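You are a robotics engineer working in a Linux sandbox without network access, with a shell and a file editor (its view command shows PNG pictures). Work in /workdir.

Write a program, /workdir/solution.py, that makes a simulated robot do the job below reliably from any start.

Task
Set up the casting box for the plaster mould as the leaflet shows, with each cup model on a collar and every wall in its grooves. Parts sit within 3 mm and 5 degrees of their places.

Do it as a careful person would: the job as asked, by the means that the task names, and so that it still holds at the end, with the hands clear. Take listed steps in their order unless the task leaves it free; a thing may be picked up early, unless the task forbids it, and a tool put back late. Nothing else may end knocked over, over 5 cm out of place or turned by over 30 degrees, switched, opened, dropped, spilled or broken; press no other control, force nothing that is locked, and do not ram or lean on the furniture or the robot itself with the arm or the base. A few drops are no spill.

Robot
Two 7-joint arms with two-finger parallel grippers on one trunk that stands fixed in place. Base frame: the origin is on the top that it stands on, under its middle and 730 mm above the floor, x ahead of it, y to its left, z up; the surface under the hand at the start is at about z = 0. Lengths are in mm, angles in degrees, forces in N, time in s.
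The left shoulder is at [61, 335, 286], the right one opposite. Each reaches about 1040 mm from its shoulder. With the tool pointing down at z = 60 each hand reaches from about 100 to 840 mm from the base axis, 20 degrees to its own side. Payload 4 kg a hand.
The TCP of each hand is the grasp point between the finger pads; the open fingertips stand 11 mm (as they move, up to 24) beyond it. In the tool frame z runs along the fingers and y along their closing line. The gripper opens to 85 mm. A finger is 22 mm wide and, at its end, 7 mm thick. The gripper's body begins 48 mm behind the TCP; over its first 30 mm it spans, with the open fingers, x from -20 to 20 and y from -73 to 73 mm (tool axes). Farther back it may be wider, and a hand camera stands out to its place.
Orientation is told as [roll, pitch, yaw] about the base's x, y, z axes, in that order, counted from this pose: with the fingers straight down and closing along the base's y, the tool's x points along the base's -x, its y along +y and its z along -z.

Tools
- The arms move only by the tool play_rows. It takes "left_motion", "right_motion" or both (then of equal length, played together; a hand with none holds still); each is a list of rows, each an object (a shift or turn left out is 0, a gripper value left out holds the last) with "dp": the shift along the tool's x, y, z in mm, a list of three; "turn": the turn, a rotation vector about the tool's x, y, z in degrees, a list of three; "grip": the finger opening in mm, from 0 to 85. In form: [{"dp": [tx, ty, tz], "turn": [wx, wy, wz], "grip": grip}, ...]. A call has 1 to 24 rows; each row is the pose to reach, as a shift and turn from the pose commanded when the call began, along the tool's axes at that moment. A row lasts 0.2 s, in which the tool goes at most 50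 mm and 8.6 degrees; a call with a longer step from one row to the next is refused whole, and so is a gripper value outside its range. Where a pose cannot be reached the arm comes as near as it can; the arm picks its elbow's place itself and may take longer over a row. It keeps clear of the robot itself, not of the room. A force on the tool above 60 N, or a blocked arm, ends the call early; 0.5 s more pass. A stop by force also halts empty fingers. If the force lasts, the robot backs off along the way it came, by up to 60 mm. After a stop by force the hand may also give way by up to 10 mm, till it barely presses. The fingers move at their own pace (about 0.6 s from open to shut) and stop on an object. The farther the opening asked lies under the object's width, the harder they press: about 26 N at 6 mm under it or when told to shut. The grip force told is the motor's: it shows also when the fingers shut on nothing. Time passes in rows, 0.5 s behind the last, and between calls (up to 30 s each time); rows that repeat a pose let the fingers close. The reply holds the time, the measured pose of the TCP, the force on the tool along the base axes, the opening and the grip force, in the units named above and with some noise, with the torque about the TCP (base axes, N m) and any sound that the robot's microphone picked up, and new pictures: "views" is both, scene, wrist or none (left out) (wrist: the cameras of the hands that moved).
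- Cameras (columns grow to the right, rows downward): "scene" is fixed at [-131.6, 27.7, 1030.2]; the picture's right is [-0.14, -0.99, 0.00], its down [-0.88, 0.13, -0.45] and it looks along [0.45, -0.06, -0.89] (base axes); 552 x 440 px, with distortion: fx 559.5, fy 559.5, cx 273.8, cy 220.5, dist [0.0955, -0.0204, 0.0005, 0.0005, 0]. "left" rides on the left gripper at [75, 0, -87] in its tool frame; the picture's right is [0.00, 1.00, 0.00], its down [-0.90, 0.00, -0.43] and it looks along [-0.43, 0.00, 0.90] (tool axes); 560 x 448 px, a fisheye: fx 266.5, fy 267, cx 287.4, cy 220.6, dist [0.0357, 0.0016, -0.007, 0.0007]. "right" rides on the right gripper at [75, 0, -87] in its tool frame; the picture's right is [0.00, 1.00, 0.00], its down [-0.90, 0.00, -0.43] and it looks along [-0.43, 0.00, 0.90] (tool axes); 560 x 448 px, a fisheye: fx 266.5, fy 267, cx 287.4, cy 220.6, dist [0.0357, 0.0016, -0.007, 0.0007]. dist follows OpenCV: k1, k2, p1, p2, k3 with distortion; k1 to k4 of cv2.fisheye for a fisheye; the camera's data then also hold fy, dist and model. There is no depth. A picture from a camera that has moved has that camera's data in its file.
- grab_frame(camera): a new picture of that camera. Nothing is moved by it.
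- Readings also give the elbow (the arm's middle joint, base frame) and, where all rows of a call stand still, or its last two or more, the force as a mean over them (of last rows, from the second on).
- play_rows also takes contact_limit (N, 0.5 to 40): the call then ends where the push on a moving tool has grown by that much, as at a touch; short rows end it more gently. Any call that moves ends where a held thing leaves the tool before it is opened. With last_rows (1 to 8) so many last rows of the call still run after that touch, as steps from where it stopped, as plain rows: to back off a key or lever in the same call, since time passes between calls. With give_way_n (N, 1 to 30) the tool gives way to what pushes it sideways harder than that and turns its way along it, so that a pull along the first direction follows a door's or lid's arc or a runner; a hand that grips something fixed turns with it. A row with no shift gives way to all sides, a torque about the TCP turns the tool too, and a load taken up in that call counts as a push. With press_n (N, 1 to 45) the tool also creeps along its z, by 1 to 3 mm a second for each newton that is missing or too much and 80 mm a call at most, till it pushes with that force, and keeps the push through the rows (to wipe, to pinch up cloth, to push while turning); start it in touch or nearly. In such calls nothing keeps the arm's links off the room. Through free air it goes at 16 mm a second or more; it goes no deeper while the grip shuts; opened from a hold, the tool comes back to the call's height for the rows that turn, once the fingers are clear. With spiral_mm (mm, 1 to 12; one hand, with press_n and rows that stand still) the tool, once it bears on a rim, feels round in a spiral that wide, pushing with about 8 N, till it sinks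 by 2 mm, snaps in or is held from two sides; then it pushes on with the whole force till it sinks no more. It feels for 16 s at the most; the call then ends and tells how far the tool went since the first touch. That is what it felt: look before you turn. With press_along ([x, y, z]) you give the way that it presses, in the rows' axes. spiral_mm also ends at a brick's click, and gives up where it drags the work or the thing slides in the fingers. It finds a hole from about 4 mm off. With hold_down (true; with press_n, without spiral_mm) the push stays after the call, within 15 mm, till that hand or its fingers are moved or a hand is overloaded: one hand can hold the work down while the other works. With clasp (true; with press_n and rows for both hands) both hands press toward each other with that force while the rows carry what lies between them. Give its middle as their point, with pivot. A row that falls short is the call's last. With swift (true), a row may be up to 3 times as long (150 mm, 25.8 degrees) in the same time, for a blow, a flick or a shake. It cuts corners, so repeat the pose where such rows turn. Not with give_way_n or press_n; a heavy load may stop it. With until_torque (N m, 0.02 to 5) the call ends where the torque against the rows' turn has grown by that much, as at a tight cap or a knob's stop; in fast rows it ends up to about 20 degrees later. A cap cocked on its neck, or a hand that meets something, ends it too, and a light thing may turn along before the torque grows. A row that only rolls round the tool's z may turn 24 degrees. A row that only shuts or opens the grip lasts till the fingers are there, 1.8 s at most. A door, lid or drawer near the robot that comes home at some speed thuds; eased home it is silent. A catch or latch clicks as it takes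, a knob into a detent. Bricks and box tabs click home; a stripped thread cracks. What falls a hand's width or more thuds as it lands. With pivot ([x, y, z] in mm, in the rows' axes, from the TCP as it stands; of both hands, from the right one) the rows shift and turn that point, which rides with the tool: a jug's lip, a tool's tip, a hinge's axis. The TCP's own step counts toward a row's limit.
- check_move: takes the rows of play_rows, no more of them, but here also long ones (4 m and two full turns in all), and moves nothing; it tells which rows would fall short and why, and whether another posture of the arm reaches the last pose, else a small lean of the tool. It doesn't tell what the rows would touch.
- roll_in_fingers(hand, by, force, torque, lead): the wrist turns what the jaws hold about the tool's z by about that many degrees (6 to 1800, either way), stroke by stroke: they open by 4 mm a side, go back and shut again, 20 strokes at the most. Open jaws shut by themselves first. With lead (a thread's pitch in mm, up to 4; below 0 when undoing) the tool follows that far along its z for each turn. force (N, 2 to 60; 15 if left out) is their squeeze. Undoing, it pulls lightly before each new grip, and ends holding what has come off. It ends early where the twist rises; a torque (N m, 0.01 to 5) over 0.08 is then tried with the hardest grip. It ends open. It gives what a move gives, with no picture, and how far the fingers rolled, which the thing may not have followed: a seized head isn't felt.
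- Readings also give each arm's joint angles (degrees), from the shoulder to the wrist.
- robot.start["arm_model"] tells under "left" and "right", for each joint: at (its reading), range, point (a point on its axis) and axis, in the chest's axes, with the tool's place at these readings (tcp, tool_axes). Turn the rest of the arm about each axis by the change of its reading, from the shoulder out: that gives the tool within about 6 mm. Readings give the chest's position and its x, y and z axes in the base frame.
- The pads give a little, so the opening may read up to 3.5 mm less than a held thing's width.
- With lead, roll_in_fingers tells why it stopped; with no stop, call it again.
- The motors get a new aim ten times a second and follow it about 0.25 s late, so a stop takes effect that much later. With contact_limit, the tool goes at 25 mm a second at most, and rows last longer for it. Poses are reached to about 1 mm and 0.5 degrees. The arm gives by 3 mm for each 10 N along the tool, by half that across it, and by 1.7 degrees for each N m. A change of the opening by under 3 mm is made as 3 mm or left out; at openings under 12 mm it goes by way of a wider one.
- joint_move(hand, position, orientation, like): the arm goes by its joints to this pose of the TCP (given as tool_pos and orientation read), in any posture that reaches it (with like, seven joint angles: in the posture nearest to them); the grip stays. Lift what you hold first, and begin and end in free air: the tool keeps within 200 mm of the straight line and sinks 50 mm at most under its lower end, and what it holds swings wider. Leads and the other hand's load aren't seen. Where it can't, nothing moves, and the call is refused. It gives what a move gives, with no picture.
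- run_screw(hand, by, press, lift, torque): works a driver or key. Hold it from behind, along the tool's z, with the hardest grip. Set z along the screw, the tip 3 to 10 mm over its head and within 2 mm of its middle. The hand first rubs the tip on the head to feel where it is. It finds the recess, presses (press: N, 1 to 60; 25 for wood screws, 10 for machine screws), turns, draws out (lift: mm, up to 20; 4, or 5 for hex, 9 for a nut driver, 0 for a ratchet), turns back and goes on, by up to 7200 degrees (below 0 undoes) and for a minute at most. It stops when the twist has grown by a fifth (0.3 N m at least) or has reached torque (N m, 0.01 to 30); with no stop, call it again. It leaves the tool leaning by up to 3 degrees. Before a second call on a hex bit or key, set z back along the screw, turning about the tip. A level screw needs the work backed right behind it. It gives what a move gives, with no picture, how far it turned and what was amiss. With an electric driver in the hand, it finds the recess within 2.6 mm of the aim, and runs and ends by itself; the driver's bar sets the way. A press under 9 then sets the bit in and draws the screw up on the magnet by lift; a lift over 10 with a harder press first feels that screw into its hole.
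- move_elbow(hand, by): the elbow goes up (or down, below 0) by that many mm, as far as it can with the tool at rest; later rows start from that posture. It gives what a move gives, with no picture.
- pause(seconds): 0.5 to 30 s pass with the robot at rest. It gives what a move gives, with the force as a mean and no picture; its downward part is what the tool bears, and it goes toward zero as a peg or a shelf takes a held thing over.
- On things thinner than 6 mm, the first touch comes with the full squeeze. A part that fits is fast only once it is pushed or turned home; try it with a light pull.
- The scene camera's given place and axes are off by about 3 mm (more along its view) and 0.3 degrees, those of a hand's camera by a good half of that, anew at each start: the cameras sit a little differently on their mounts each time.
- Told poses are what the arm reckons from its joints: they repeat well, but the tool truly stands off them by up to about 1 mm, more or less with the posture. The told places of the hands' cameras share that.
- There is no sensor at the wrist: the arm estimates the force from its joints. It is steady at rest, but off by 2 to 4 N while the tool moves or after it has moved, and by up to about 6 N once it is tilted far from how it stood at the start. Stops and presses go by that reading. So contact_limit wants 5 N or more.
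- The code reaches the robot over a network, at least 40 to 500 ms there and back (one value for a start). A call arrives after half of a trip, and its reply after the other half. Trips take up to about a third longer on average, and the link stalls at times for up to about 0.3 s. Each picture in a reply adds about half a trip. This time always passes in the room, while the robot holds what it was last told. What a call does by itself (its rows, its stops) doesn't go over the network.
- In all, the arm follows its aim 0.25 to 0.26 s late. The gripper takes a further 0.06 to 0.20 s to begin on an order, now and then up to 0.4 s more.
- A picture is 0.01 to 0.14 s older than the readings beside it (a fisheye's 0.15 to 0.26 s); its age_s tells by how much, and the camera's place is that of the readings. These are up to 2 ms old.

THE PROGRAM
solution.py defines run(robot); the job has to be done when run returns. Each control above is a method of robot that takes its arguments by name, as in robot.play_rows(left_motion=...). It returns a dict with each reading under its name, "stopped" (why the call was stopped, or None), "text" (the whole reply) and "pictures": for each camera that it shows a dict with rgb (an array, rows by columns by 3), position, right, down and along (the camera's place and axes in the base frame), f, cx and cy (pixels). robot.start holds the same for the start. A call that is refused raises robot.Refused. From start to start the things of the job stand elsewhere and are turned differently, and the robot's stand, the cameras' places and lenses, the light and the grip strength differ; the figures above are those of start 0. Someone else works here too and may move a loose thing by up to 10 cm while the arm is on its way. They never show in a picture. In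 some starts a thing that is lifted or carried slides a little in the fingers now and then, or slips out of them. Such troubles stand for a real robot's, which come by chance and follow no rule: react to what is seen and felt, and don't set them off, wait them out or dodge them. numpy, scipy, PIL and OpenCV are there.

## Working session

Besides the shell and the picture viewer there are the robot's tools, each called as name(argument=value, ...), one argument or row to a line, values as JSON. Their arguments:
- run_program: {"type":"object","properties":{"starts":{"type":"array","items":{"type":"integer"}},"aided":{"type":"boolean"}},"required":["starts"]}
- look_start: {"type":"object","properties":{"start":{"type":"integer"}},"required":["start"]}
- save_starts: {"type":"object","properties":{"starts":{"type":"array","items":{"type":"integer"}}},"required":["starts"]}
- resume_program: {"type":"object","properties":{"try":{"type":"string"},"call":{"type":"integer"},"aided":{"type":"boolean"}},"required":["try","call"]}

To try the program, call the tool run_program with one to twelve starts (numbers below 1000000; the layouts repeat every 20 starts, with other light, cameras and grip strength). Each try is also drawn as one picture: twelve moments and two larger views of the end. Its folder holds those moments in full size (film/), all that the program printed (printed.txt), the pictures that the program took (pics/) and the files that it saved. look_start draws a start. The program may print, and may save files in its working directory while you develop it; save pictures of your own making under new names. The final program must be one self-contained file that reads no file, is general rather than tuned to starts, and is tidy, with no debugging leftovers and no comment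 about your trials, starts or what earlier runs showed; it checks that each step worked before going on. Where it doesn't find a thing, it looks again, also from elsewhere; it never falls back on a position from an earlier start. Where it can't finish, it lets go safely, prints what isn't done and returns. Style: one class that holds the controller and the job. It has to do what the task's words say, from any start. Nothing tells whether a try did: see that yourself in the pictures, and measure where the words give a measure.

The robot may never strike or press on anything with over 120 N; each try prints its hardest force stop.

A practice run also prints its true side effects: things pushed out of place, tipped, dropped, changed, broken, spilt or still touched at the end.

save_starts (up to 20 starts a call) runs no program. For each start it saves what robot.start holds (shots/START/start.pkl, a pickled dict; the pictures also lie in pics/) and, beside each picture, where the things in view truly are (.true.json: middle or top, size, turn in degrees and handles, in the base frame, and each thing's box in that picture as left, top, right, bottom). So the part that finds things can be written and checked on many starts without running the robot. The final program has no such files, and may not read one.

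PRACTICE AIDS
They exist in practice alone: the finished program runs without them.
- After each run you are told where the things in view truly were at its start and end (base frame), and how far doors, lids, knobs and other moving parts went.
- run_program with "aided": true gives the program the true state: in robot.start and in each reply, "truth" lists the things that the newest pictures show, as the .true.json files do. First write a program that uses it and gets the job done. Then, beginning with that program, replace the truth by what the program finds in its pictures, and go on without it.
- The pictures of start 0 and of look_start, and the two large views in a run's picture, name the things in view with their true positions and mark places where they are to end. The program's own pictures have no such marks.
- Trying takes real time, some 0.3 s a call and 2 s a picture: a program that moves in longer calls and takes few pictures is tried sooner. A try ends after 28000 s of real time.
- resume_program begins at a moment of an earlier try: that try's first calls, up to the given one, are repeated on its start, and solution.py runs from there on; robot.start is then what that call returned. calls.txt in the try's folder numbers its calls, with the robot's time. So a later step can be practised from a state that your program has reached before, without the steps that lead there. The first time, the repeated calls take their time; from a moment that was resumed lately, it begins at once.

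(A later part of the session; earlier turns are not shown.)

```bash
cd /workdir && cat src/c_vision.py src/d_search.py
```

```text
# ---------------------------------------------------------------- pictures

CHANNELS = np.array([[0.33, 0.34, 0.33], [1.0, -1.0, 0.0], [0.5, 0.5, -1.0]], np.float32)
FIELD = np.radians(59.0)


def told_camera(picture):
    pose = shift(*picture["position"])
    u, _, vt = np.linalg.svd(np.column_stack([picture["right"], picture["down"], picture["along"]]))
    pose[:3, :3] = u @ vt
    return pose


def make_view(picture, tool, opening, mount):
    """A hand camera's picture. The mount is the camera's pose in the tool frame, and is shared by its views.

    The gripper's body, at the bottom of the picture, serves as the grey that tints are counted from.
    """
    rgb = np.asarray(picture["rgb"], np.float32)
    tints = -np.diff(np.log(cv2.GaussianBlur(rgb, (0, 0), 1.0) + 6.0), axis=2)
    rows, columns = rgb.shape[:2]
    grey = np.median(tints[rows * 9 // 10:, columns * 2 // 5:columns * 3 // 5], axis=(0, 1))
    return Record(tool=tool, opening=opening, mount=mount, channels=rgb @ CHANNELS.T, tints=tints - grey,
                  size=np.array([columns, rows]), focal=np.array([picture["f"], picture["fy"]]),
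                  centre=np.array([picture["cx"], picture["cy"]]), lens=np.asarray(picture["dist"], float)[:4],
                  field=None, levels={})


def camera_of(view):
    return view.tool @ view.mount


def project(view, points):
    """The pixels of points in a fisheye picture, and which of them lie in its field."""
    local = carry(inverse(camera_of(view)), points)
    across = np.hypot(local[..., 0], local[..., 1]) + 1e-9
    angle = np.arctan2(across, local[..., 2])
    radius = angle * np.polyval([*view.lens[::-1], 1.0], angle ** 2)
    pixels = local[..., :2] * (radius / across)[..., None] * view.focal + view.centre
    return pixels, (angle < FIELD) & (pixels > 3).all(axis=-1) & (pixels < view.size - 4).all(axis=-1)


def sample(image, pixels):
    pixels = pixels.astype(np.float32)
    return cv2.remap(image, pixels[..., 0], pixels[..., 1], cv2.INTER_LINEAR, borderMode=cv2.BORDER_REPLICATE)


def unblocked(view, points, blockers, margin):
    """Which points are not hidden by the (pose, solid) blockers."""
    eye = camera_of(view)[:3, 3]
    free = np.ones(len(points), bool)
    rays = unit(points - eye)
    for pose, body in blockers:
        toward = carry(pose, body.middle) - eye
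        near = free & (np.linalg.norm(np.cross(rays, toward), axis=1) < body.radius + abs(margin))
        if near.any():
            back = inverse(pose)
            free[near] = ~crosses(body, carry(back, points[near]), carry(back, eye), margin)
    return free


def sight(view, blockers=(), frame=np.eye(4)):
    """A view, the frame that a part is fixed in while it is taken, and what may hide the part."""
    return view, frame, [(view.tool, body) for body in hand_shape(round(view.opening)).jaws] + list(blockers)


def outline(form, eye):
    """Points on a shape's edges and contours as seen from the eye, and their directions across them."""
    points = form.edges[:, :3]
    across = unit(np.cross(form.edges[:, 3:], points - eye))
    x, y, radius, z, outward, upward = form.flanks.T
    distance = np.hypot(eye[0] - x, eye[1] - y) + 1e-9
    cos = (outward * radius - upward * (eye[2] - z)) / (outward * distance + 1e-9)
    seen = np.abs(cos) < 0.98
    for side in (-1, 1):
        angle = np.arctan2(eye[1] - y, eye[0] - x) + side * np.arccos(np.clip(cos, -1, 1))
        c, s = np.cos(angle), np.sin(angle)
        points = np.vstack([points, np.column_stack([x + radius * c, y + radius * s, z])[seen]])
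        across = np.vstack([across, np.column_stack([outward * c, outward * s, upward])[seen]])
    return points, across


def find_edges(view, form, pose, blockers, reach):
    """Looks across each visible piece of a shape's outline, up to reach pixels, for steps of colour.

    Gives the outline's points, how their pixels move across the outline per mm, and the offsets and weights of the
    three best steps at each.
    """
    eye = camera_of(view)[:3, 3]
    points, across = outline(form, carry(inverse(pose), eye))
    points, across = carry(pose, points), across @ pose[:3, :3].T
    seen = project(view, points)[1]
    seen[seen] = unblocked(view, points[seen], [(pose, body) for body in form.solids], -0.35)
    seen[seen] = unblocked(view, points[seen], blockers, 1.5)
    points, across = points[seen], across[seen]
    if not len(points):
        return Record(points=points, slopes=points, offsets=points, weights=points)
    pixels = project(view, points)[0]
    along = unit(project(view, points + 0.1 * np.cross(across, unit(points - eye)))[0] - pixels)
    normal = np.column_stack([-along[:, 1], along[:, 0]])
    slopes = across * ((project(view, points + 0.1 * across)[0] - pixels) * normal).sum(axis=1)[:, None] / 0.1
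    steps = np.arange(-reach - 2, reach + 2.1, 0.5)
    track = pixels[:, None] + steps[None, :, None] * normal[:, None]
    colours = sum(sample(view.channels, track + side * along[:, None]) for side in (-1, 0, 1)) / 3
    change = np.linalg.norm(gaussian_filter1d(colours, 1.6, axis=1, order=1, mode="nearest"), axis=2) * 2
    before, here, after = change[:, :-2], change[:, 1:-1], change[:, 2:]
    peak = (here > before) & (here >= after) & (np.abs(steps[1:-1]) <= reach)
    offsets = steps[1:-1] + 0.25 * (before - after) / np.minimum(before - 2 * here + after, -1e-6)
    faint = 1.0 + 0.02 * colours[:, 1:-1, 0]
    weights = peak * here ** 2 / (here ** 2 + faint ** 2) * np.sqrt(here / (here.max(axis=1, keepdims=True) + 1e-6))
    best = np.argsort(-weights, axis=1)[:, :3]
    return Record(points=points, slopes=slopes, offsets=np.take_along_axis(offsets, best, 1),
                  weights=np.take_along_axis(weights, best, 1))


def steps_of(found):
    return np.vstack([edges.offsets for edges in found]), np.vstack([edges.weights for edges in found])


def jacobian(edges, frame):
    """How the edges move in the picture when their points are nudged along the axes of a frame."""
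    slopes = edges.slopes @ frame[:3, :3]
    return np.hstack([slopes, np.radians(np.cross(carry(inverse(frame), edges.points), slopes))])


def matches(offsets, weights, predicted, tolerance):
    """For each point the step that agrees best with its predicted offset, and how well it does."""
    agreement = weights * np.exp(-0.5 * ((offsets - predicted[..., None]) / tolerance) ** 2)
    best = agreement.argmax(axis=-1)[..., None]
    chosen = np.take_along_axis(np.broadcast_to(offsets, agreement.shape), best, -1)
    return chosen[..., 0], np.take_along_axis(agreement, best, -1)[..., 0]


def solve(rows, offsets, weights, step, prior, spread, tolerances):
    """Robust least squares for the step that takes the edges to the steps of colour, held by a prior."""
    stiffness = np.diag(1.0 / np.asarray(spread, float) ** 2)
    for tolerance in tolerances:
        for _ in range(3):
            chosen, trust = matches(offsets, weights, rows @ step, tolerance)
            weighted = rows.T * trust / max(1.0, tolerance ** 2)
            step = np.linalg.solve(weighted @ rows + stiffness, weighted @ chosen + stiffness @ prior)
    return step


def best_trial(rows, offsets, weights, search):
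    """Of a grid of steps, as wide as the search, the one that the most edges agree with."""
    some = slice(None, None, 1 + len(rows) // 300)
    counts = np.minimum(6, np.ceil(search * np.percentile(np.abs(rows), 90, axis=0) / 2.0)).astype(int)
    trials = np.array(list(product(*[np.arange(-n, n + 1) * wide / max(n, 1) for wide, n in zip(search, counts)])))
    return trials[matches(offsets[some], weights[some], trials @ rows[some].T, 1.8)[1].sum(axis=1).argmax()]


def descend(form, guess, sights, spread, search, pivot):
    """Takes a guess to the best of the trial steps, and from there to the nearest edges in the pictures."""
    pose, body = guess, form.solids[0]
    scale = max(view.focal[0] / np.linalg.norm(carry(frame @ guess, body.middle) - camera_of(view)[:3, 3])
                for view, frame, _ in sights)
    widest = 1.2 * scale * (search[:3].max() + np.radians(search[3:].max()) * body.radius)
    for stage, tolerances in enumerate(((2.5, 1.8, 1.2), (1.5, 1.0, 0.8), (0.8, 0.7))):
        reach = (4 + min(28, round(widest)), 4, 3)[stage]
        found = [find_edges(view, form, frame @ pose, blockers, reach) for view, frame, blockers in sights]
        rows = np.vstack([jacobian(edges, frame @ pose @ pivot) for edges, (_, frame, _) in zip(found, sights)])
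        offsets, weights = steps_of(found)
        if len(rows) < 12:
            return Record(pose=guess, support=0.0, count=len(rows))
        step = best_trial(rows, offsets, weights, search) if stage == 0 else np.zeros(6)
        step = solve(rows, offsets, weights, step, step_between(pose @ pivot, guess @ pivot), spread, tolerances)
        pose = nudged(pose @ pivot, step) @ inverse(pivot)
    support = matches(offsets, weights, rows @ step, 1.0)[1].mean() - form.handicap
    return Record(pose=pose, support=support, count=len(rows))


def fit(form, guess, sights, spread, search, pivot=np.eye(4)):
    """Fits a shape to pictures, and tells how much of its visible outline the pictures bear out.

    Spread and search are shifts and turns along the axes of the pivot, a frame on the part: how far the guess may be
    off, and how far to try. A fit close to the guess wins unless a farther one is clearly better.
    """
    near, far = (descend(form, guess, sights, spread, wide * np.array(search, float), pivot) for wide in (0, 1))
    return far if far.support > near.support + 0.03 else near


def has_tint(kind, pose, sights):
    """Whether the pictures show a part's own tint in its middle, or nothing of that."""
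    form, tints = SHAPES[kind], []
    for view, frame, blockers in sights:
        points = carry(frame @ pose, form.core)
        pixels, seen = project(view, points)
        seen[seen] = unblocked(view, points[seen], blockers, 1.5)
        tints.append(sample(view.tints, pixels[None])[0, seen])
    tints = np.vstack(tints)
    return not len(tints) or np.linalg.norm(np.median(tints, axis=0) - form.tint) < 1.25 * form.leeway


def locate_camera(views):
    """Corrects the place of the views' shared mount by where they show the wide open finger pads."""
    mount, told = views[0].mount, views[0].mount.copy()
    for stage, tolerances in enumerate(((2, 1.5), (1.5, 1), (1, 0.8))):
        found = [find_edges(view, pads_shape(view.opening), view.tool, [], 4 if stage else 14) for view in views]
        rows = np.vstack([-jacobian(edges, camera_of(view)) for edges, view in zip(found, views)])
        offsets, weights = steps_of(found)
        step = np.zeros(6) if stage else best_trial(rows, offsets, weights, np.array([5, 5, 6, 0, 0, 0]))
        mount[:] = nudged(mount, solve(rows, offsets, weights, step, step_between(mount, told),
                                       (2, 2, 2, 0.03, 0.03, 0.08), tolerances))


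def aim_camera(views, guess):
    """Turns the views' shared mount until they agree on the pose of the base, with the pads kept where they show."""
    mount, before, base = views[0].mount, views[0].mount.copy(), guess
    for stage, tolerances in enumerate(((3, 2), (1.5, 1), (1, 0.8))):
        near = [find_edges(view, pads_shape(view.opening), view.tool, [], 4) for view in views]
        far = [find_edges(view, SHAPES["base"], base, sight(view)[2], 4 if stage else 7) for view in views]
        rows = np.vstack([np.hstack([-jacobian(edges, camera_of(view)), on_base * jacobian(edges, base)])
                          for on_base, found in enumerate((near, far)) for edges, view in zip(found, views)])
        prior = np.r_[step_between(mount, before), step_between(base, guess)]
        step = solve(rows, *steps_of(near + far), np.zeros(12), prior,
                     (2, 2, 2, 0.12, 0.12, 0.12, 4, 4, 1, 0.3, 0.3, 2), tolerances)
        mount[:], base = nudged(mount, step[:6]), nudged(base, step[6:])
    for view in views:
        view.levels.clear()


# ---------------------------------------------------------------- searching the table

CELL = 2.0
GRID = np.stack(np.meshgrid(np.arange(30, 600, CELL), np.arange(-640, 640, CELL), indexing="ij"), -1)
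CERTAIN = 0.7
CONVINCING = 0.5
DOUBTFUL = 0.4


def open_field(view):
    """The part of a picture that the hand's own jaws leave free."""
    field = np.ones(view.size[::-1], np.float32)
    for body in hand_shape(round(view.opening)).jaws:
        pixels = project(view, carry(view.tool, skin(body, 10.0)))[0]
        cv2.fillConvexPoly(field, cv2.convexHull(pixels.round().astype(np.int32)), 0.0)
    return cv2.erode(field, np.ones((11, 11), np.uint8))


def level_map(view, z):
    """A picture laid flat on the level z: its edges as doubled angles, its tints, and how well it sees each cell."""
    if z not in view.levels:
        if view.field is None:
            view.field = open_field(view)
        points = np.dstack([GRID, np.full(GRID.shape[:2], z)]).astype(np.float32)
        pixels, seen = project(view, points)
        rays = camera_of(view)[:3, 3] - points
        sharpness = (rays[..., 2] / np.linalg.norm(rays, axis=2)) ** 4
        channels = cv2.GaussianBlur(sample(cv2.GaussianBlur(view.channels, (0, 0), 0.8), pixels), (0, 0), 0.6)
        dx, dy = np.gradient(channels, axis=(0, 1))
        xx, xy, yy = (dx * dx).sum(axis=2), (dx * dy).sum(axis=2), (dy * dy).sum(axis=2)
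        edges = np.dstack([xx - yy, 2 * xy]) / (xx + yy + (1.0 + 0.025 * channels[..., 0]) ** 2)[..., None]
        layers = np.dstack([edges, sample(view.tints, pixels), seen * sample(view.field, pixels) * sharpness])
        view.levels[z] = layers.astype(np.float16)
    return view.levels[z].astype(np.float32)


def edge_map(views, z, form):
    """The edges on the level z that border on a shape's tint, as the mean over the views."""
    total, weight = 0.0, 0.03
    for view in views:
        layers = level_map(view, z)
        likeness = np.exp(-((layers[..., 2:4] - form.tint) ** 2).sum(axis=2) / form.leeway ** 2).astype(np.float32)
        total = total + layers[..., :2] * (cv2.dilate(likeness, np.ones((5, 5), np.uint8)) * layers[..., 4])[..., None]
        weight = weight + layers[..., 4]
    return total / weight[..., None]


def stencil(samples, half):
    """Samples of level edges, drawn as the doubled angles of their normals."""
    layers = np.zeros((2 * half + 1, 2 * half + 1, 2), np.float32)
    doubled = -np.column_stack([samples[:, 3] ** 2 - samples[:, 4] ** 2, 2 * samples[:, 3] * samples[:, 4]])
    cells = samples[:, :2] / CELL + half
    for corner in product((0, 1), repeat=2):
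        index = np.floor(cells).astype(int) + corner
        np.add.at(layers, tuple(index.T), doubled * (1 - np.abs(cells - index)).prod(axis=1)[:, None])
    return layers


def proposals(form, rest, views, floor, allowed, count, headings=None):
    """The poses of a rest on a floor, in the allowed cells, at which the views best show its girth."""
    girth = rest.girth
    half = int(np.linalg.norm(girth[:, :2], axis=1).max() / CELL) + 2
    maps = {z: edge_map(views, floor + z, form) for z in np.unique(girth[:, 2])}
    if headings is None:
        headings = np.arange(0, rest.period or 1, np.degrees(1.8 / half))
    scores, yaws = np.zeros(GRID.shape[:2]), np.zeros(GRID.shape[:2])
    for heading in headings:
        samples = np.hstack([carry(turn(z=heading), girth[:, :3]), carry(turn(z=heading), girth[:, 3:])])
        stencils = {z: stencil(samples[girth[:, 2] == z], half) for z in maps}
        score = sum(cv2.filter2D(maps[z][..., k], -1, stencils[z][..., k], borderType=cv2.BORDER_CONSTANT)
                    for z in maps for k in (0, 1)) * allowed / len(samples)
        yaws[score > scores] = heading
        scores = np.maximum(scores, score)
    poses = []
    while len(poses) < count and scores.max() > 0.08:
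        cell = np.unravel_index(scores.argmax(), scores.shape)
        poses.append(shift(*GRID[cell], floor) @ turn(z=yaws[cell]) @ rest.pose)
        scores[np.linalg.norm(GRID - GRID[cell], axis=2) < 20] = 0
    return poses


def find_board(views):
    form = SHAPES["board"]
    for pose in proposals(form, form.upright, views, 0.0, True, 1, np.arange(81, 99.1, 0.75)):
        return pose
    raise RuntimeError("the board is not to be seen")


def board_edge(board, points):
    """How far points lie beyond the board's nearest edge, and the way out over that edge."""
    local = (points - board[:2, 3]) @ board[:2, :2]
    beyond = np.abs(local) - (BOARD.length / 2, BOARD.width / 2)
    nearest = beyond == beyond.max(axis=-1, keepdims=True)
    return beyond.max(axis=-1), unit(nearest * np.sign(local)) @ board[:2, :2].T


def has_fallen(pose):
    return tilt_of(pose) > 45


def stances(kind, pose, board):
    """The ways in which a part may stand about there, each with how loosely it is to be fitted."""
    level, loose = (4, 4, 0.3, 0.1, 0.1, 3), (4, 4, 4, 4, 4, 1)
    if kind == "post":
        return [(pose @ turn(z=yaw), loose if has_fallen(pose) else level) for yaw in (0, 90, 180, 270)]
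    if SHAPES[kind].period:
        return [(pose, {"base": (4, 4, 1, 1, 1, 3), "tie bar": level}.get(kind, (4, 4, 0.3, 1, 0.1, 3)))]
    if has_fallen(pose):
        return [(pose, loose)]
    if pose[2, 3] > BOARD.top + 10:
        return [(pose, (4, 4, 2, 2, 2, 1))]
    (x, y), radius = pose[:2, 3], np.abs(SHAPES[kind].edges[:, 0]).max()
    beyond, outward = board_edge(board, pose[:2, 3])
    found = [(shift(x, y, z), level) for z, borne in ((BOARD.top, beyond < 6), (0, beyond > radius - 8)) if borne]
    if -12 < beyond < radius + 6:
        slope = BOARD.top / (radius + np.clip(beyond, 2, radius))
        heading = turn(z=np.degrees(np.arctan2(outward[1], outward[0])))
        found.append((shift(x, y, radius * slope) @ heading @ turn(y=np.degrees(np.arcsin(slope))), (5, 5, 1, 2, 4, 1)))
    return found


def aligned(kind, pose, like):
    """The pose, for a round or fallen part turned about its axis to the heading of the other one."""
    return pose if SHAPES[kind].period and not has_fallen(pose) else pose @ turn(z=yaw_of(inverse(pose) @ like))


def sights_of(kind, pose, views, blockers):
    """The sights of the views that have a part near their middle, the nearest first."""
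    middle = carry(pose, SHAPES[kind].middle)
    near = [view for view in views if project(view, middle)[1]]
    near.sort(key=lambda view: np.linalg.norm(camera_of(view)[:3, 3] - middle))
    return [sight(view, blockers) for view in near[:4]]


def identify(kind, guesses, views, blockers, search):
    """The best fit from the (pose, spread) guesses; None where the views don't show that place.

    Glare and reflections change a tint, so a wrong one doesn't count against an outline that is certain.
    """
    sights = sights_of(kind, guesses[0][0], views, blockers)
    if not sights:
        return None
    fits = [fit(SHAPES[kind], pose, sights, spread, np.r_[search * (np.abs(pose[2, :3]) < 0.7), 0, 0, 0])
            for pose, spread in guesses]
    best = max(fits, key=lambda found: found.support)
    best.tinted = has_tint(kind, best.pose, sights)
    if not best.tinted and best.support < CERTAIN:
        best.support = 0.0
    return best if best.count >= 30 else None


def free_cells(blockers):
    """The cells that lie clear of the (pose, solid) blockers."""
    free = np.ones(GRID.shape[:2], np.uint8)
    for pose, body in blockers:
        cells = (carry(pose, body.corners)[:, :2] - GRID[0, 0]) / CELL
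        cv2.fillConvexPoly(free, cv2.convexHull(cells[:, ::-1].round().astype(np.int32)), 0)
    return cv2.erode(free, np.ones((3, 3), np.uint8)) > 0


def clear_spots(board, blockers):
    """Upright poses on the board with room for a hand all round."""
    free = free_cells(blockers) & (board_edge(board, GRID)[0] < 0)
    room = CELL * cv2.distanceTransform(free.astype(np.uint8), cv2.DIST_L2, 3)
    return [shift(x, y, BOARD.top) for x, y in GRID[::20, ::20][room[::20, ::20] > 45]]


def discover(kind, count, views, board, blockers, fallen=False):
    """The good fits of a kind of part, upright or fallen, that the views show beside the blockers; the best first."""
    form, beyond, is_wall = SHAPES[kind], board_edge(board, GRID)[0], "wall" in kind
    allowed = free_cells(blockers) & (GRID[..., 0] < board[0, 3] + BOARD.width / 2)
    floors = [(BOARD.top + HOLDER.floor * is_wall, beyond < 15)]
    if kind != "base" and not is_wall:
        floors.append((0.0, beyond >= 15))
    rest, needed = (form.fallen, CERTAIN) if fallen else (form.upright, CONVINCING)
    fits = [identify(kind, stances(kind, pose, board), views, blockers, 6) for floor, cells in floors if rest
            for pose in proposals(form, rest, views, floor, allowed & cells, count + (8 if is_wall else 3))]
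    return sorted((found for found in fits if found and found.tinted and found.support > needed),
                  key=lambda found: -found.support)


def stained_end_first(base, views):
    """The base's ends differ by their plaster stains alone; its x is taken to point to the more stained pin."""
    rings = [np.vstack([circle(radius, BASE.top, 40, side * BASE.pin_x)[:, :3] for radius in (16, 22, 28)])
             for side in (-1, 1)]
    points = carry(base, np.vstack(rings))
    paleness = np.ones(len(points))
    for view, _, blockers in sights_of("base", base, views, []):
        pixels, seen = project(view, points)
        seen &= unblocked(view, points, blockers, 2)
        paleness[seen] = np.minimum(paleness, sample(view.tints, pixels[None])[0, :, 0])[seen]
    rear, front = np.minimum(paleness, 0).reshape(2, -1).mean(axis=1)
    DEBUG("stains", rear, front)
    return base if front > rear else base @ turn(z=180)
```

```bash
cd /workdir && cat src/e_arm.py src/f_plan.py
```

```text
# ---------------------------------------------------------------- the arms and the room

WRIST = 310.0
TABLE = box((-200, 900), (-900, 900), (-30, 0))
MAST = [revolved(((53, 0), (53, 85))), box((-70, 84), (-28, 28), (78, 105)), revolved(((22, 100), (22, 1000)), 5),
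        box((-600, 0), (-15, 15), (0, 1000))]
ARM_FOOT = [revolved(((61, 0), (61, 210))), revolved(((61, 200), (72, 240), (72, 340)))]
HOLDER_BAY = box(*HOLDER.bay)
BOARD_AND_MARGIN = box((-423, 423), (-153, 153), (-12, BOARD.top))
SHELF = box((55, 400), (-900, 900), (616, 1000), [(-1, 0, -0.4), (-1, 0, -1), (-0.4, 0, -1)])
BRACKETS = [box((55, 400), ys, (592, 1000), [(-1, 0, -1)]) for ys in ((-900, -420), (420, 900))]
UPRIGHTS = [box((130, 400), ys, (0, 1000)) for ys in ((-900, -730), (490, 900))]
LEAFLET = solid([(x, y, z) for x, z in ((160, 0), (310, 265), (400, 265), (400, 0)) for y in (-250, 250)])
IDLE_HAND = box((-70, 105), (-85, 85), (-350, 25))


def make_arm(start, hand):
    model = start["arm_model"][hand]
    chest, tool = shift(*start["chest position"]), shift(*model["tcp"])
    chest[:3, :3], tool[:3, :3] = np.transpose(start["chest axes"]), np.transpose(model["tool_axes"])
    return Record(at=np.array(model["at"]), points=carry(chest, model["point"]), limits=np.array(model["range"]),
                  axes=unit(np.array(model["axis"]) @ chest[:3, :3].T), tool=chest @ tool)


def forward(arm, angles):
    """The tool's pose at these joint angles, and a point and the axis of each joint."""
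    pose, points, axes = np.eye(4), [], []
    for point, axis, angle in zip(arm.points, arm.axes, angles - arm.at):
        points.append(carry(pose, point))
        axes.append(pose[:3, :3] @ axis)
        joint = turn(*(axis * angle))
        joint[:3, 3] = point - joint[:3, :3] @ point
        pose = pose @ joint
    return pose @ arm.tool, np.array(points), np.array(axes)


def reach(arm, goal, angles, free):
    """The joint angles near the given ones that take the tool to the goal by the free joints, or None."""
    angles = np.array(angles, float)
    for _ in range(20):
        tool, points, axes = forward(arm, angles)
        error = np.r_[goal[:3, 3] - tool[:3, 3], WRIST * np.radians(rotation_of(goal @ inverse(tool)))]
        if np.linalg.norm(error) < 0.3:
            angles[6] = (angles[6] + 180) % 360 - 180
            return angles if ((angles > arm.limits[:, 0] + 3) & (angles < arm.limits[:, 1] - 3)).all() else None
        rates = np.hstack([np.cross(axes, tool[:3, 3] - points), WRIST * axes]).T[:, free]
        step = np.degrees(np.linalg.solve(rates.T @ rates + 25 * np.eye(len(free)), rates.T @ error))
        angles[free] += step * min(1.0, 25 / np.abs(step).max())
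    return None


def elbow_up(arm, goal, swivel):
    """The joint angles that reach the goal with the elbow up and swivelled so far, or None."""
    toward = carry(goal, (0, 0, -WRIST)) - arm.points[1]
    angles = np.array([arm.axes[0, 2] * np.degrees(np.arctan2(toward[1], toward[0])), 20, swivel, 110, 0, 50, 0])
    tool, _, axes = forward(arm, angles)
    angles[6] = yaw_of(inverse(tool) @ goal) * np.sign(axes[6] @ tool[:3, 2])
    angles = reach(arm, goal, angles, [0, 1, 3, 4, 5, 6])
    return angles if angles is not None and angles[5] > 10 and abs(angles[4]) < 100 else None


def link_clearances(arm, angles, obstacles):
    """How far the upper arm, the forearm and the wrist keep from each of the obstacles."""
    tool, points, axes = forward(arm, angles)
    upper_arm = np.vstack([np.linspace(points[2], points[3], 6), points[3] + np.outer((-40, -20, 25), axes[3])])
    links = ((upper_arm, 59), (np.linspace(points[3], points[5], 14), 47),
             (np.linspace(points[5], carry(tool, (0, 0, -200)), 6), 49))
    return np.min([clearances(line, obstacles, radius + 30) - radius for line, radius in links], axis=0)


def follow(arm, angles, path, obstacles):
    """The joint angles while the tool slides along a path; None where a link would come close to an obstacle."""
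    passed = [angles]
    for start, end in zip(path[:1] + path, path):
        for share in np.linspace(0, 1, int(np.linalg.norm((end - start)[:3, 3]) / 35) + 2)[1:]:
            passed.append(reach(arm, between(start, end, share), passed[-1], list(range(7))))
            if passed[-1] is None or link_clearances(arm, passed[-1], obstacles).min() < 8:
                return None
    return passed


def join(start, end, is_clear):
    """Grows a tree of clear legs from each end, and gives the joint angles along the first path that joins them."""
    def nearest(tree, angles):
        return min(tree, key=lambda path: np.linalg.norm(path[-1] - angles))

    if is_clear(start, end):
        return [start, end]
    chance, trees = np.random.default_rng(0), ([[start]], [[end]])
    for attempt in range(1500):
        side = attempt % 2
        aim = start + chance.uniform(-0.1, 1.1) * (end - start) + chance.normal(0, 8 + attempt / 25, 7)
        path = nearest(trees[side], aim)
        step = path[-1] + (aim - path[-1]) * min(1.0, chance.uniform(8, 40) / np.abs(aim - path[-1]).max())
        if is_clear(path[-1], step):
            trees[side].append(path + [step])
            other = nearest(trees[1 - side], step)
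            if is_clear(step, other[-1]):
                return (path + [step] + other[::-1])[::1 - 2 * side]
    return None


def route(start, end, margins):
    """The joint angles to pass through so that the margins, a function of them, hold up on the way; or None.

    A margin that is short at one of the ends has to grow with the distance from that end.
    """
    shortfalls = [margins(angles) - 2 for angles in (start, end)]

    def holds(angles):
        needed = [short + 1.5 * np.abs(angles - at)[:6].max() for short, at in zip(shortfalls, (start, end))]
        return (margins(angles) >= np.min(needed, axis=0, initial=0.0)).all()

    def is_clear(here, there):
        passed = np.linspace(there, here, int(np.abs(there - here).max() / 5) + 2, endpoint=False)
        return all(map(holds, [*passed[::4], *np.delete(passed, np.s_[::4], axis=0)]))

    path, way = join(start, end, is_clear), []
    while path and len(path) > 1:
        skip = next((index for index in range(len(path) - 1, 1, -1) if is_clear(path[0], path[index])), 1)
        way += list(np.linspace(path[0], path[skip], int(np.abs(path[skip] - path[0])[:4].max() / 70) + 2)[1:])
        path = path[skip:]
    return way or None


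def tool_pose(x, y, z, yaw=0.0, pitch=0.0):
    return shift(x, y, z) @ turn(z=yaw) @ turn(y=pitch) @ TOOL_DOWN


# ---------------------------------------------------------------- grips and places

def grasps(width, low, headings, leans, offsets=(0,), rolls=(0,)):
    """Ways to hold a part, the plainest first, with the fingertips so low on it.

    Each has the tool's pose in the part's frame and the part's grip in the tool's frame. The hand leans in the plane
    of its pads; where it also rolls across that plane, the shutting pads turn the part along.
    """
    found = []
    for lean, offset, heading, roll in product(leans, offsets, headings, rolls):
        slant, lift = np.sin(np.radians(lean)), (width / 2 + 10) * abs(np.sin(np.radians(roll)))
        pads = turn(z=heading) @ shift(offset, 0, low + 8)
        tool = shift(-8 * slant, 0, 11 * abs(slant) - 8 + lift) @ turn(y=lean) @ TOOL_DOWN @ shift(z=-fingertip(width))
        found.append(Record(tool=pads @ shift(z=-4) @ turn(x=roll) @ shift(z=4) @ tool, grip=inverse(pads @ tool),
                            pads=pads, cost=0.7 * abs(lean) + 0.7 * abs(offset) + 3 * abs(roll),
                            style=(lean, offset, heading * (len(headings) <= 4))))
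    return Record(width=width, ways=sorted(found, key=lambda way: way.cost))


ALL_ROUND = range(0, 360, 15)
LEANS = (0, 15, -15, 25, -25, 35, -35, 45, -45)
STEEP_LEANS = LEANS + (55, -55, 65, -65, 72)
OFFSETS = (0, 15, -15, 30, -30)
GRASPS = {"collar": grasps(56, 3, ALL_ROUND, STEEP_LEANS), "red cup": grasps(48, 5, ALL_ROUND, STEEP_LEANS),
          "grey cup": grasps(48, 5, ALL_ROUND, STEEP_LEANS), "post": grasps(26, 64, (0, 90, 180, 270), STEEP_LEANS, (0, 4, -4)),
          "long wall": grasps(6, 54, (0, 180), LEANS, OFFSETS), "short wall": grasps(6, 54, (0, 180), LEANS, OFFSETS),
          "tie bar": grasps(16, 2.5, (0, 180), LEANS, OFFSETS, (0, 6, -6, 12, -12))}


def reluctance(hand, part, way):
    """What speaks against a grasp at first sight: its own cost, a reach across, and a slant to get at a fallen part."""
    slant = tilt_of(way.tool) - tilt_of(part.pose @ way.tool)
    return way.cost + np.clip(-0.25 * SIDES[hand] * part.pose[1, 3], 0, 35) + 1.5 * max(0, slant) * has_fallen(part.pose)


def make_place(kind, seat, entry, headings, posts=()):
    """Entry is the height above its seat at which a part first meets the box; posts are the corners that it spans."""
    return Record(kind=kind, seat=seat, entry=entry, headings=headings, posts=posts, part=None, seen=seat)


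def make_places():
    """The places on the base, step by step as the leaflet has them."""
    x, y, collars, post_top = BASE.socket_x, BASE.socket_y, BASE.top + COLLAR.height, BASE.floor + POST.height
    corners = [make_place("post", shift(a * x, b * y, BASE.floor) @ turn(z=yaw), BASE.top - BASE.floor, (0,))
               for a, b, yaw in ((-1, -1, 0), (1, -1, 90), (1, 1, 180), (-1, 1, 270))]
    sides = [(shift(y=-y), corners[:2]), (shift(y=y), corners[2:])]
    ends = [(shift(x=x) @ turn(z=90), corners[1:3]), (shift(x=-x) @ turn(z=90), corners[::3])]
    return [[make_place("collar", shift(a * BASE.pin_x, 0, BASE.top), BASE.pin_top - BASE.top, ALL_ROUND) for a in (-1, 1)],
            [make_place(kind, shift(a * BASE.pin_x, 0, collars), BASE.pin_top - collars, ALL_ROUND)
             for kind, a in (("red cup", -1), ("grey cup", 1))],
            corners,
            *[[make_place(kind, seat @ shift(z=BASE.top), post_top - BASE.top, (0, 180), posts) for seat, posts in spans]
              for kind, spans in (("long wall", sides), ("short wall", ends))],
            [make_place("tie bar", shift(x=np.sign(seat[0, 3]) * -POST.pin, z=post_top) @ seat, POST.pin_top - POST.height,
                   (0, 180), posts) for seat, posts in ends]]


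def seat_of(place):
    """A place's seat on the base, moved along with the tops of its posts as they were last seen to stand."""
    if not place.posts:
        return place.seat
    top = (0, 0, POST.height)
    due, seen = (np.array([carry(inverse(place.seat) @ pose, top) for pose in poses]) for poses in
                 ([post.seat for post in place.posts], [post.seen for post in place.posts]))
    x, y, _ = (seen - due).mean(axis=0)
    return place.seat @ shift(x, y) @ turn(z=np.degrees(np.diff(seen[:, 1] - due[:, 1])[0] / np.diff(due[:, 0])[0]))


def misfit(place, seat):
    """By how many mm and degrees a part's seat on the base is off its place."""
    form, relative = SHAPES[place.kind], inverse(place.seat) @ seat
    angle = min(np.linalg.norm(rotation_of(relative @ turn(z=heading))) for heading in place.headings)
    return np.linalg.norm(carry(relative, form.middle) - form.middle), angle if form.period else tilt_of(relative)


def squared(grip, planned):
    """A part's pose in the tool frame once the pads have shut on it: they centre it and turn it to their faces."""
    x, _, z, _, pitch, _ = step_between(np.eye(4), grip @ inverse(planned))
    return shift(x, 0, z) @ turn(y=pitch) @ planned
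```

```bash
cd /workdir && sed -n 1,340p src/g_job.py
```

```text
# ---------------------------------------------------------------- the job

SAFE_HEIGHT = 152.0
STANDOFF = 60.0
HOVER = 18.0
UNSEEN_SLIDE = 25.0
OTHER = {"left": "right", "right": "left"}
LOOKOUTS = (("left", 280, 20, 90), ("left", 320, 250, 90), ("left", 320, 380, -90), ("left", 300, 130, -90),
            ("right", 280, 40, -90), ("right", 300, -170, -90), ("right", 300, -380, -90), ("right", 300, -380, 90),
            ("right", 300, -100, 90))
MOST_SETBACKS = 8
SWIVELS = (0, 20, -20, 40, -40, 60, -60)


class CastingBoxJob:
    """Drives the two arms through the leaflet's steps. A RuntimeError stands for a step that has to be done anew."""

    def __init__(self, robot):
        self.robot = robot
        self.state = robot.start
        self.arms = {hand: make_arm(robot.start, hand) for hand in HANDS}
        self.aims = {hand: self.tool(hand) for hand in HANDS}
        self.mounts = {hand: inverse(self.tool(hand)) @ told_camera(robot.start["pictures"][hand]) for hand in HANDS}
        self.steps = make_places()
        self.places = [place for step in self.steps for place in step]
        self.board = self.base = self.held = None
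        self.parts, self.bays, self.tried, self.snags, self.parked = [], [], [], [], set()
        self.active, self.detours = HANDS[0], cycle((-45, 45, 0))

    # ------------------------------------------------------------ readings

    def tool(self, hand):
        pose = shift(*self.state[f"{hand}_tool_pos"])
        pose[:3, :3] = Rotation.from_euler("xyz", self.state[f"{hand}_orientation"], degrees=True).as_matrix()
        return pose @ TOOL_DOWN

    def opening(self, hand):
        return float(np.clip(self.state[f"{hand}_grip_width"], 0, 86))

    def angles(self, hand):
        return np.array(self.state[f"{hand}_joint angles"], float)

    def view(self, hand):
        return make_view(self.state["pictures"][hand], self.tool(hand), self.opening(hand), self.mounts[hand])

    def is_holding(self, hand, kind):
        return -3.5 < self.opening(hand) - GRASPS[kind].width < 2.0

    # ------------------------------------------------------------ what stands in the way

    def room(self):
        frame = shift(*self.board[:2, 3])
        return [(frame, body) for body in (SHELF, *BRACKETS, *UPRIGHTS, LEAFLET)] + [(np.eye(4), body) for body in MAST]

    def fixtures(self):
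        return self.room() + [(shift(*arm.points[0, :2]), body) for arm in self.arms.values() for body in ARM_FOOT]

    def things(self, without=None):
        return [solid for part in self.parts if part is not without for solid in solids_of(part.kind, part.pose)]

    def blockers(self, without=None):
        return self.things(without) + solids_of("base", self.base)

    def body(self, hand):
        """Points on the hand and on what it holds, in the tool frame."""
        points = hand_shape(round(self.opening(hand))).skin
        if self.held and self.held.hand == hand:
            points = np.vstack([points, carry(self.held.grip, SHAPES[self.held.kind].skin)])
        return points

    # ------------------------------------------------------------ moves

    def play(self, hand, poses, grip=None, look=False, **options):
        """Plays rows through poses on a line, and tells whether all were played. Only a contact limit may end them."""
        start, goal = self.aims[hand], poses[-1]
        rows = [row_of(start, pose) for pose in poses + [goal] * look]
        if grip is not None:
            rows[0]["grip"] = float(np.clip(grip, 0, 85))
        self.state = self.robot.play_rows(**{f"{hand}_motion": rows}, views="wrist" if look else "none", **options)
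        if self.state["stopped"] and "contact_limit" in options:
            way, gone = (goal - start)[:3, 3], (self.tool(hand) - start)[:3, 3]
            self.aims[hand] = between(start, goal, np.clip(gone @ way / (way @ way), 0, 1))
            self.check_hold(hand)
            return False
        self.check_arrival(hand, goal)
        return True

    def has_lost(self, hand):
        return self.held is not None and self.held.hand == hand and not self.is_holding(hand, self.held.kind)

    def check_hold(self, hand):
        if self.has_lost(hand):
            kind, self.held = self.held.kind, None
            raise RuntimeError(f"the {kind} has slipped out of the fingers")

    def check_arrival(self, hand, goal):
        short = self.state["stopped"] or np.linalg.norm((self.tool(hand) - goal)[:3, 3]) > 6
        self.aims[hand] = self.tool(hand) if short else goal
        self.check_hold(hand)
        if short:
            raise RuntimeError(f"the {hand} hand fell short: {self.state['stopped'] or 'its way is barred'}")

    def slide(self, hand, goal, pace=30.0, **options):
        """Moves the hand straight to the goal, by about so many mm a row."""
        step = step_between(self.aims[hand], goal)
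        count = int(min(22, max(np.linalg.norm(step[:3]) / pace, np.linalg.norm(step[3:]) / 5.0))) + 1
        return self.play(hand, [between(self.aims[hand], goal, (row + 1) / count) for row in range(count)], **options)

    def look(self, hand):
        self.slide(hand, self.aims[hand], look=True)
        return self.view(hand)

    def glance(self, hand):
        self.state = {**self.state, "pictures": self.robot.grab_frame(camera=hand)["pictures"]}
        return self.view(hand)

    def raised(self, pose, points):
        """The pose, lifted as far as is needed for the points that ride on it to clear everything on the table."""
        return shift(z=max(0.0, SAFE_HEIGHT - carry(pose, points)[:, 2].min())) @ pose

    def rise(self, hand):
        """Lifts the hand above everything on the table, or as far as the arm keeps clear of the room."""
        arm, start, room = self.arms[hand], self.aims[hand], self.room()
        least = link_clearances(arm, self.angles(hand), room).min(initial=6)
        for climb in np.arange((self.raised(start, self.body(hand)) - start)[2, 3], 3, -4):
            angles = reach(arm, shift(z=climb) @ start, self.angles(hand), list(range(7)))
            if angles is None or link_clearances(arm, angles, room).min() >= least:
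                self.slide(hand, shift(z=climb) @ start)
                break

    def postures(self, hand, path):
        """The joint angles along a path of slides, with the least swivel that keeps the arm off the room; or None."""
        arm, room = self.arms[hand], self.room()
        for swivel in SWIVELS:
            angles = elbow_up(arm, path[0], swivel)
            if angles is None and swivel == 0:
                break
            if angles is not None and (passed := follow(arm, angles, path, room)):
                return passed
        return None

    def rehearse(self, hand, path, opening):
        """Makes sure that the robot would not keep the hand from sliding along a path."""
        rows = [{**row_of(self.aims[hand], pose), "grip": opening} for pose in path]
        if "fall short" in self.robot.check_move(**{f"{hand}_motion": rows})["text"]:
            raise RuntimeError(f"the way of the {hand} hand is barred")

    def swing(self, hand, pose, angles):
        orientation = Rotation.from_matrix((pose @ TOOL_DOWN)[:3, :3]).as_euler("xyz", degrees=True)
        self.state = self.robot.joint_move(hand=hand, position=pose[:3, 3].tolist(), orientation=orientation.tolist(),
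                                           like=angles.tolist())

    def travel(self, hand, goal, onward=()):
        """Takes the hand by its joints to a pose above everything on the table, from which it can slide onward.

        An arm that meets something goes back, and keeps away from that posture from then on.
        """
        self.rise(hand)
        arm, body, idle = self.arms[hand], self.body(hand)[::3], [(self.tool(OTHER[hand]), IDLE_HAND)]
        room, fixtures = self.room() + idle, self.fixtures() + idle

        def margins(angles):
            points = carry(forward(arm, angles)[0], body)
            return np.r_[points[:, 2].min() - (SAFE_HEIGHT - 10), 650 - np.abs(points[:, 1]).max(),
                         self.board[0, 3] + 260 - points[:, 0].max(), clearances(points, fixtures, 15) - 12,
                         link_clearances(arm, angles, room) - 7, angles - arm.limits[:, 0] - 3,
                         arm.limits[:, 1] - angles - 3,
                         [np.abs(angles - snag)[:4].max() - 12 for other, snag in self.snags if other == hand]]

        goals = [shift(z=-sag) @ goal for sag in (0, 8, 16, 24)]
        goal = next((goal for goal in goals if self.postures(hand, [goal, *onward])), goal)
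        ends = self.postures(hand, [goal, *onward])
        way = ends and route(self.angles(hand), ends[0], margins)
        if not way:
            raise RuntimeError(f"the {hand} hand finds no clear way")
        self.parked.discard(hand)
        for angles, pose in zip(way, [forward(arm, angles)[0] for angles in way[:-1]] + [goal]):
            before = self.tool(hand), self.angles(hand)
            try:
                self.swing(hand, pose, angles)
            except self.robot.Refused:
                self.snags.append((hand, (before[1] + angles) / 2))
                raise
            if self.state["stopped"] and not self.has_lost(hand):
                self.snags.append((hand, self.angles(hand)))
                self.swing(hand, *before)
            self.check_arrival(hand, pose)

    def park(self, hand):
        if hand not in self.parked:
            self.travel(hand, tool_pose(290, SIDES[hand] * 520, 190, SIDES[hand] * 100))
            self.parked.add(hand)

    def take_turn(self, hand):
        """Gets the other hand out of this one's way."""
        self.park(OTHER[hand])
        self.active = hand

    def look_from(self, hand, x, y, yaw, height=200):
        self.take_turn(hand)
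        if self.opening(hand) < 80:
            self.rise(hand)
            self.slide(hand, self.aims[hand], grip=85)
        poses = [tool_pose(x, y, height, yaw + extra) for extra in (0, 25, -25)]
        self.travel(hand, next((pose for pose in poses if self.postures(hand, [pose])), poses[0]))
        return self.look(hand)

    def look_at(self, point, yaw=90):
        """A picture from above a point, by the hand that works there."""
        hand = self.active if abs(point[1]) < 150 else HANDS[int(point[1] < 0)]
        return self.look_from(hand, np.clip(point[0], 270, self.board[0, 3] + 20), np.clip(point[1], -520, 520), yaw, 180)

    # ------------------------------------------------------------ keeping track of the parts

    def set_base(self, pose):
        self.base = pose
        for part in self.parts:
            if part.seat is not None:
                part.pose = pose @ part.seat

    def track_base(self, views, hidden=()):
        """Fits the base, with all that is seated on it, to pictures, and tells whether it is there; None if hidden."""
        loose = [solid for part in self.loose(self.places) for solid in solids_of(part.kind, part.pose)]
        sights = [sight(view, loose + list(hidden)) for view in views]
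        found = fit(assembly(self.parts), self.base, sights, (3, 3, 1, 0.5, 0.5, 2), (4, 4, 0, 0, 0, 2))
        DEBUG("base", step_between(self.base, found.pose), round(found.support, 2), found.count)
        if found.count < 80:
            return None
        if found.support > CONVINCING:
            self.set_base(found.pose)
        return bool(found.support > CONVINCING)

    def loose(self, places):
        """The loose parts that belong in one of the places."""
        kinds = [place.kind for place in places]
        return [part for part in self.parts if part.seat is None and part.kind in kinds]

    def missing(self):
        """How many parts of each kind are yet to be found."""
        return Counter(place.kind for place in self.places) - Counter(part.kind for part in self.parts)

    def refit(self, part, views, search=6):
        """Fits a loose part anew near its last pose; None where the views don't show that place."""
        return identify(part.kind, stances(part.kind, part.pose, self.board), views, self.blockers(part), search)

    def forget(self, part):
        self.parts = [other for other in self.parts if other is not part]
        for place in self.places:
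            place.part = None if place.part is part else place.part

    def take_in(self, views, fallen):
        """Adds the missing parts that the views show best, and tells whether there were any."""
        def taken(kind):
            return self.blockers() + self.bays * ("wall" not in kind)

        known = len(self.parts)
        fits = [(kind, found) for kind, count in self.missing().items()
                for found in discover(kind, count, views, self.board, taken(kind), fallen)]
        for kind, found in sorted(fits, key=lambda pair: -pair[1].support):
            if kind in self.missing() and clearances(carry(found.pose, SHAPES[kind].core), taken(kind), 1).min() > 0:
                DEBUG("found", kind, found.pose[:3, 3], round(tilt_of(found.pose)), round(found.support, 2))
                self.parts.append(Record(kind=kind, pose=found.pose, seat=None))
                self.bays += [(found.pose, HOLDER_BAY)] * ("wall" in kind)
        return len(self.parts) > known

    def update(self, views):
        """Checks the base and the loose parts against new pictures, and searches these for what is missing."""
        near = [view for view, _, _ in sights_of("base", self.base, views, [])]
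        if near and self.track_base(near) is False:
            for found in discover("base", 1, views, self.board, [])[:1]:
                self.set_base(found.pose @ turn(z=180 * (found.pose[:3, 0] @ self.base[:3, 0] < 0)))
        for part in self.loose(self.places):
            found = self.refit(part, views)
            if found and found.support < CONVINCING:
                DEBUG("gone", part.kind, part.pose[:3, 3], round(found.support, 2), found.count)
                self.forget(part)
            elif found:
                part.pose = found.pose
        while self.take_in(views, fallen=False) or self.take_in(views, fallen=True):
            pass

    def survey(self):
        """Calibrates the cameras, and finds the board, the base and the parts."""
        NOTE("survey")
        self.board = find_board([self.glance(hand) for hand in HANDS])
        views = [self.look_from(*lookout) for lookout in LOOKOUTS]
        by_camera = [[view for view in views if view.mount is self.mounts[hand]] for hand in HANDS]
        for own in by_camera:
            locate_camera(own)
        self.board = find_board(views)
        bases = discover("base", 1, views, self.board, [])
        if not bases:
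            raise RuntimeError("the base is not to be seen")
        for own in by_camera:
            aim_camera(own, bases[0].pose)
        self.base = stained_end_first(bases[0].pose, views)
        self.board = fit(SHAPES["board"], self.board, [sight(view, self.blockers()) for view in views],
                         (5, 5, 0.1, 0.02, 0.02, 1), (4, 4, 0, 0, 0, 0)).pose
        DEBUG("board", self.board[:3, 3], yaw_of(self.board), "base", self.base[:3, 3], yaw_of(self.base))
        self.update(views)
        if self.missing():
            self.search([self.base[:3, 3]])

    def search(self, spots):
        """Looks at spots from two sides. While a part is missing, it looks at the box and from new lookouts, too."""
        NOTE("search")
        views = [self.look_at(spot, yaw) for spot in spots for yaw in (90, -90)]
        self.update(views)
        if self.missing() or not self.open_places():
            self.check_box()
        aside = next(self.detours)
        for hand, x, y, yaw in sorted(LOOKOUTS, key=lambda lookout: np.linalg.norm(lookout[1:3] - spots[0][:2])):
            if self.missing():
                views.append(self.look_from(hand, x, y + aside, yaw))
                self.update(views)

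    # ------------------------------------------------------------ planning

    def stations(self, pose, opening, load):
        """The poses that the hand passes on its way down to this one, empty, and up again with its load."""
        skin, standoff = hand_shape(round(opening)).skin, pose @ shift(z=-STANDOFF)
        return [self.raised(standoff, skin), standoff, pose, self.raised(pose, np.vstack([skin, load]))]

    def effort(self, hand, pose, opening, load, limit, picking):
        """What speaks against picking up or setting down a load at this pose; infinite beyond the limit."""
        skin = hand_shape(round(opening)).skin
        _, standoff, _, lifted = stations = self.stations(pose, opening, load)
        if clearances(carry(pose, skin), [(np.eye(4), TABLE), (self.board, BOARD_AND_MARGIN)], 2).min() < 1.5:
            return np.inf
        obstacles, gaps = self.blockers() + self.bays + self.fixtures(), 14.0
        for passed in (pose, between(pose, standoff, 0.3), standoff, between(pose, lifted, 0.2),
                       between(pose, lifted, 0.5), lifted):
            gaps = np.minimum(gaps, clearances(carry(passed, skin), obstacles, 14))
            if gaps.min() < 1.5 or 1.5 * (14 - gaps).sum() > limit:
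                return np.inf
        postures = self.postures(hand, stations if picking else stations[::-1])
        if not postures:
            return np.inf
```

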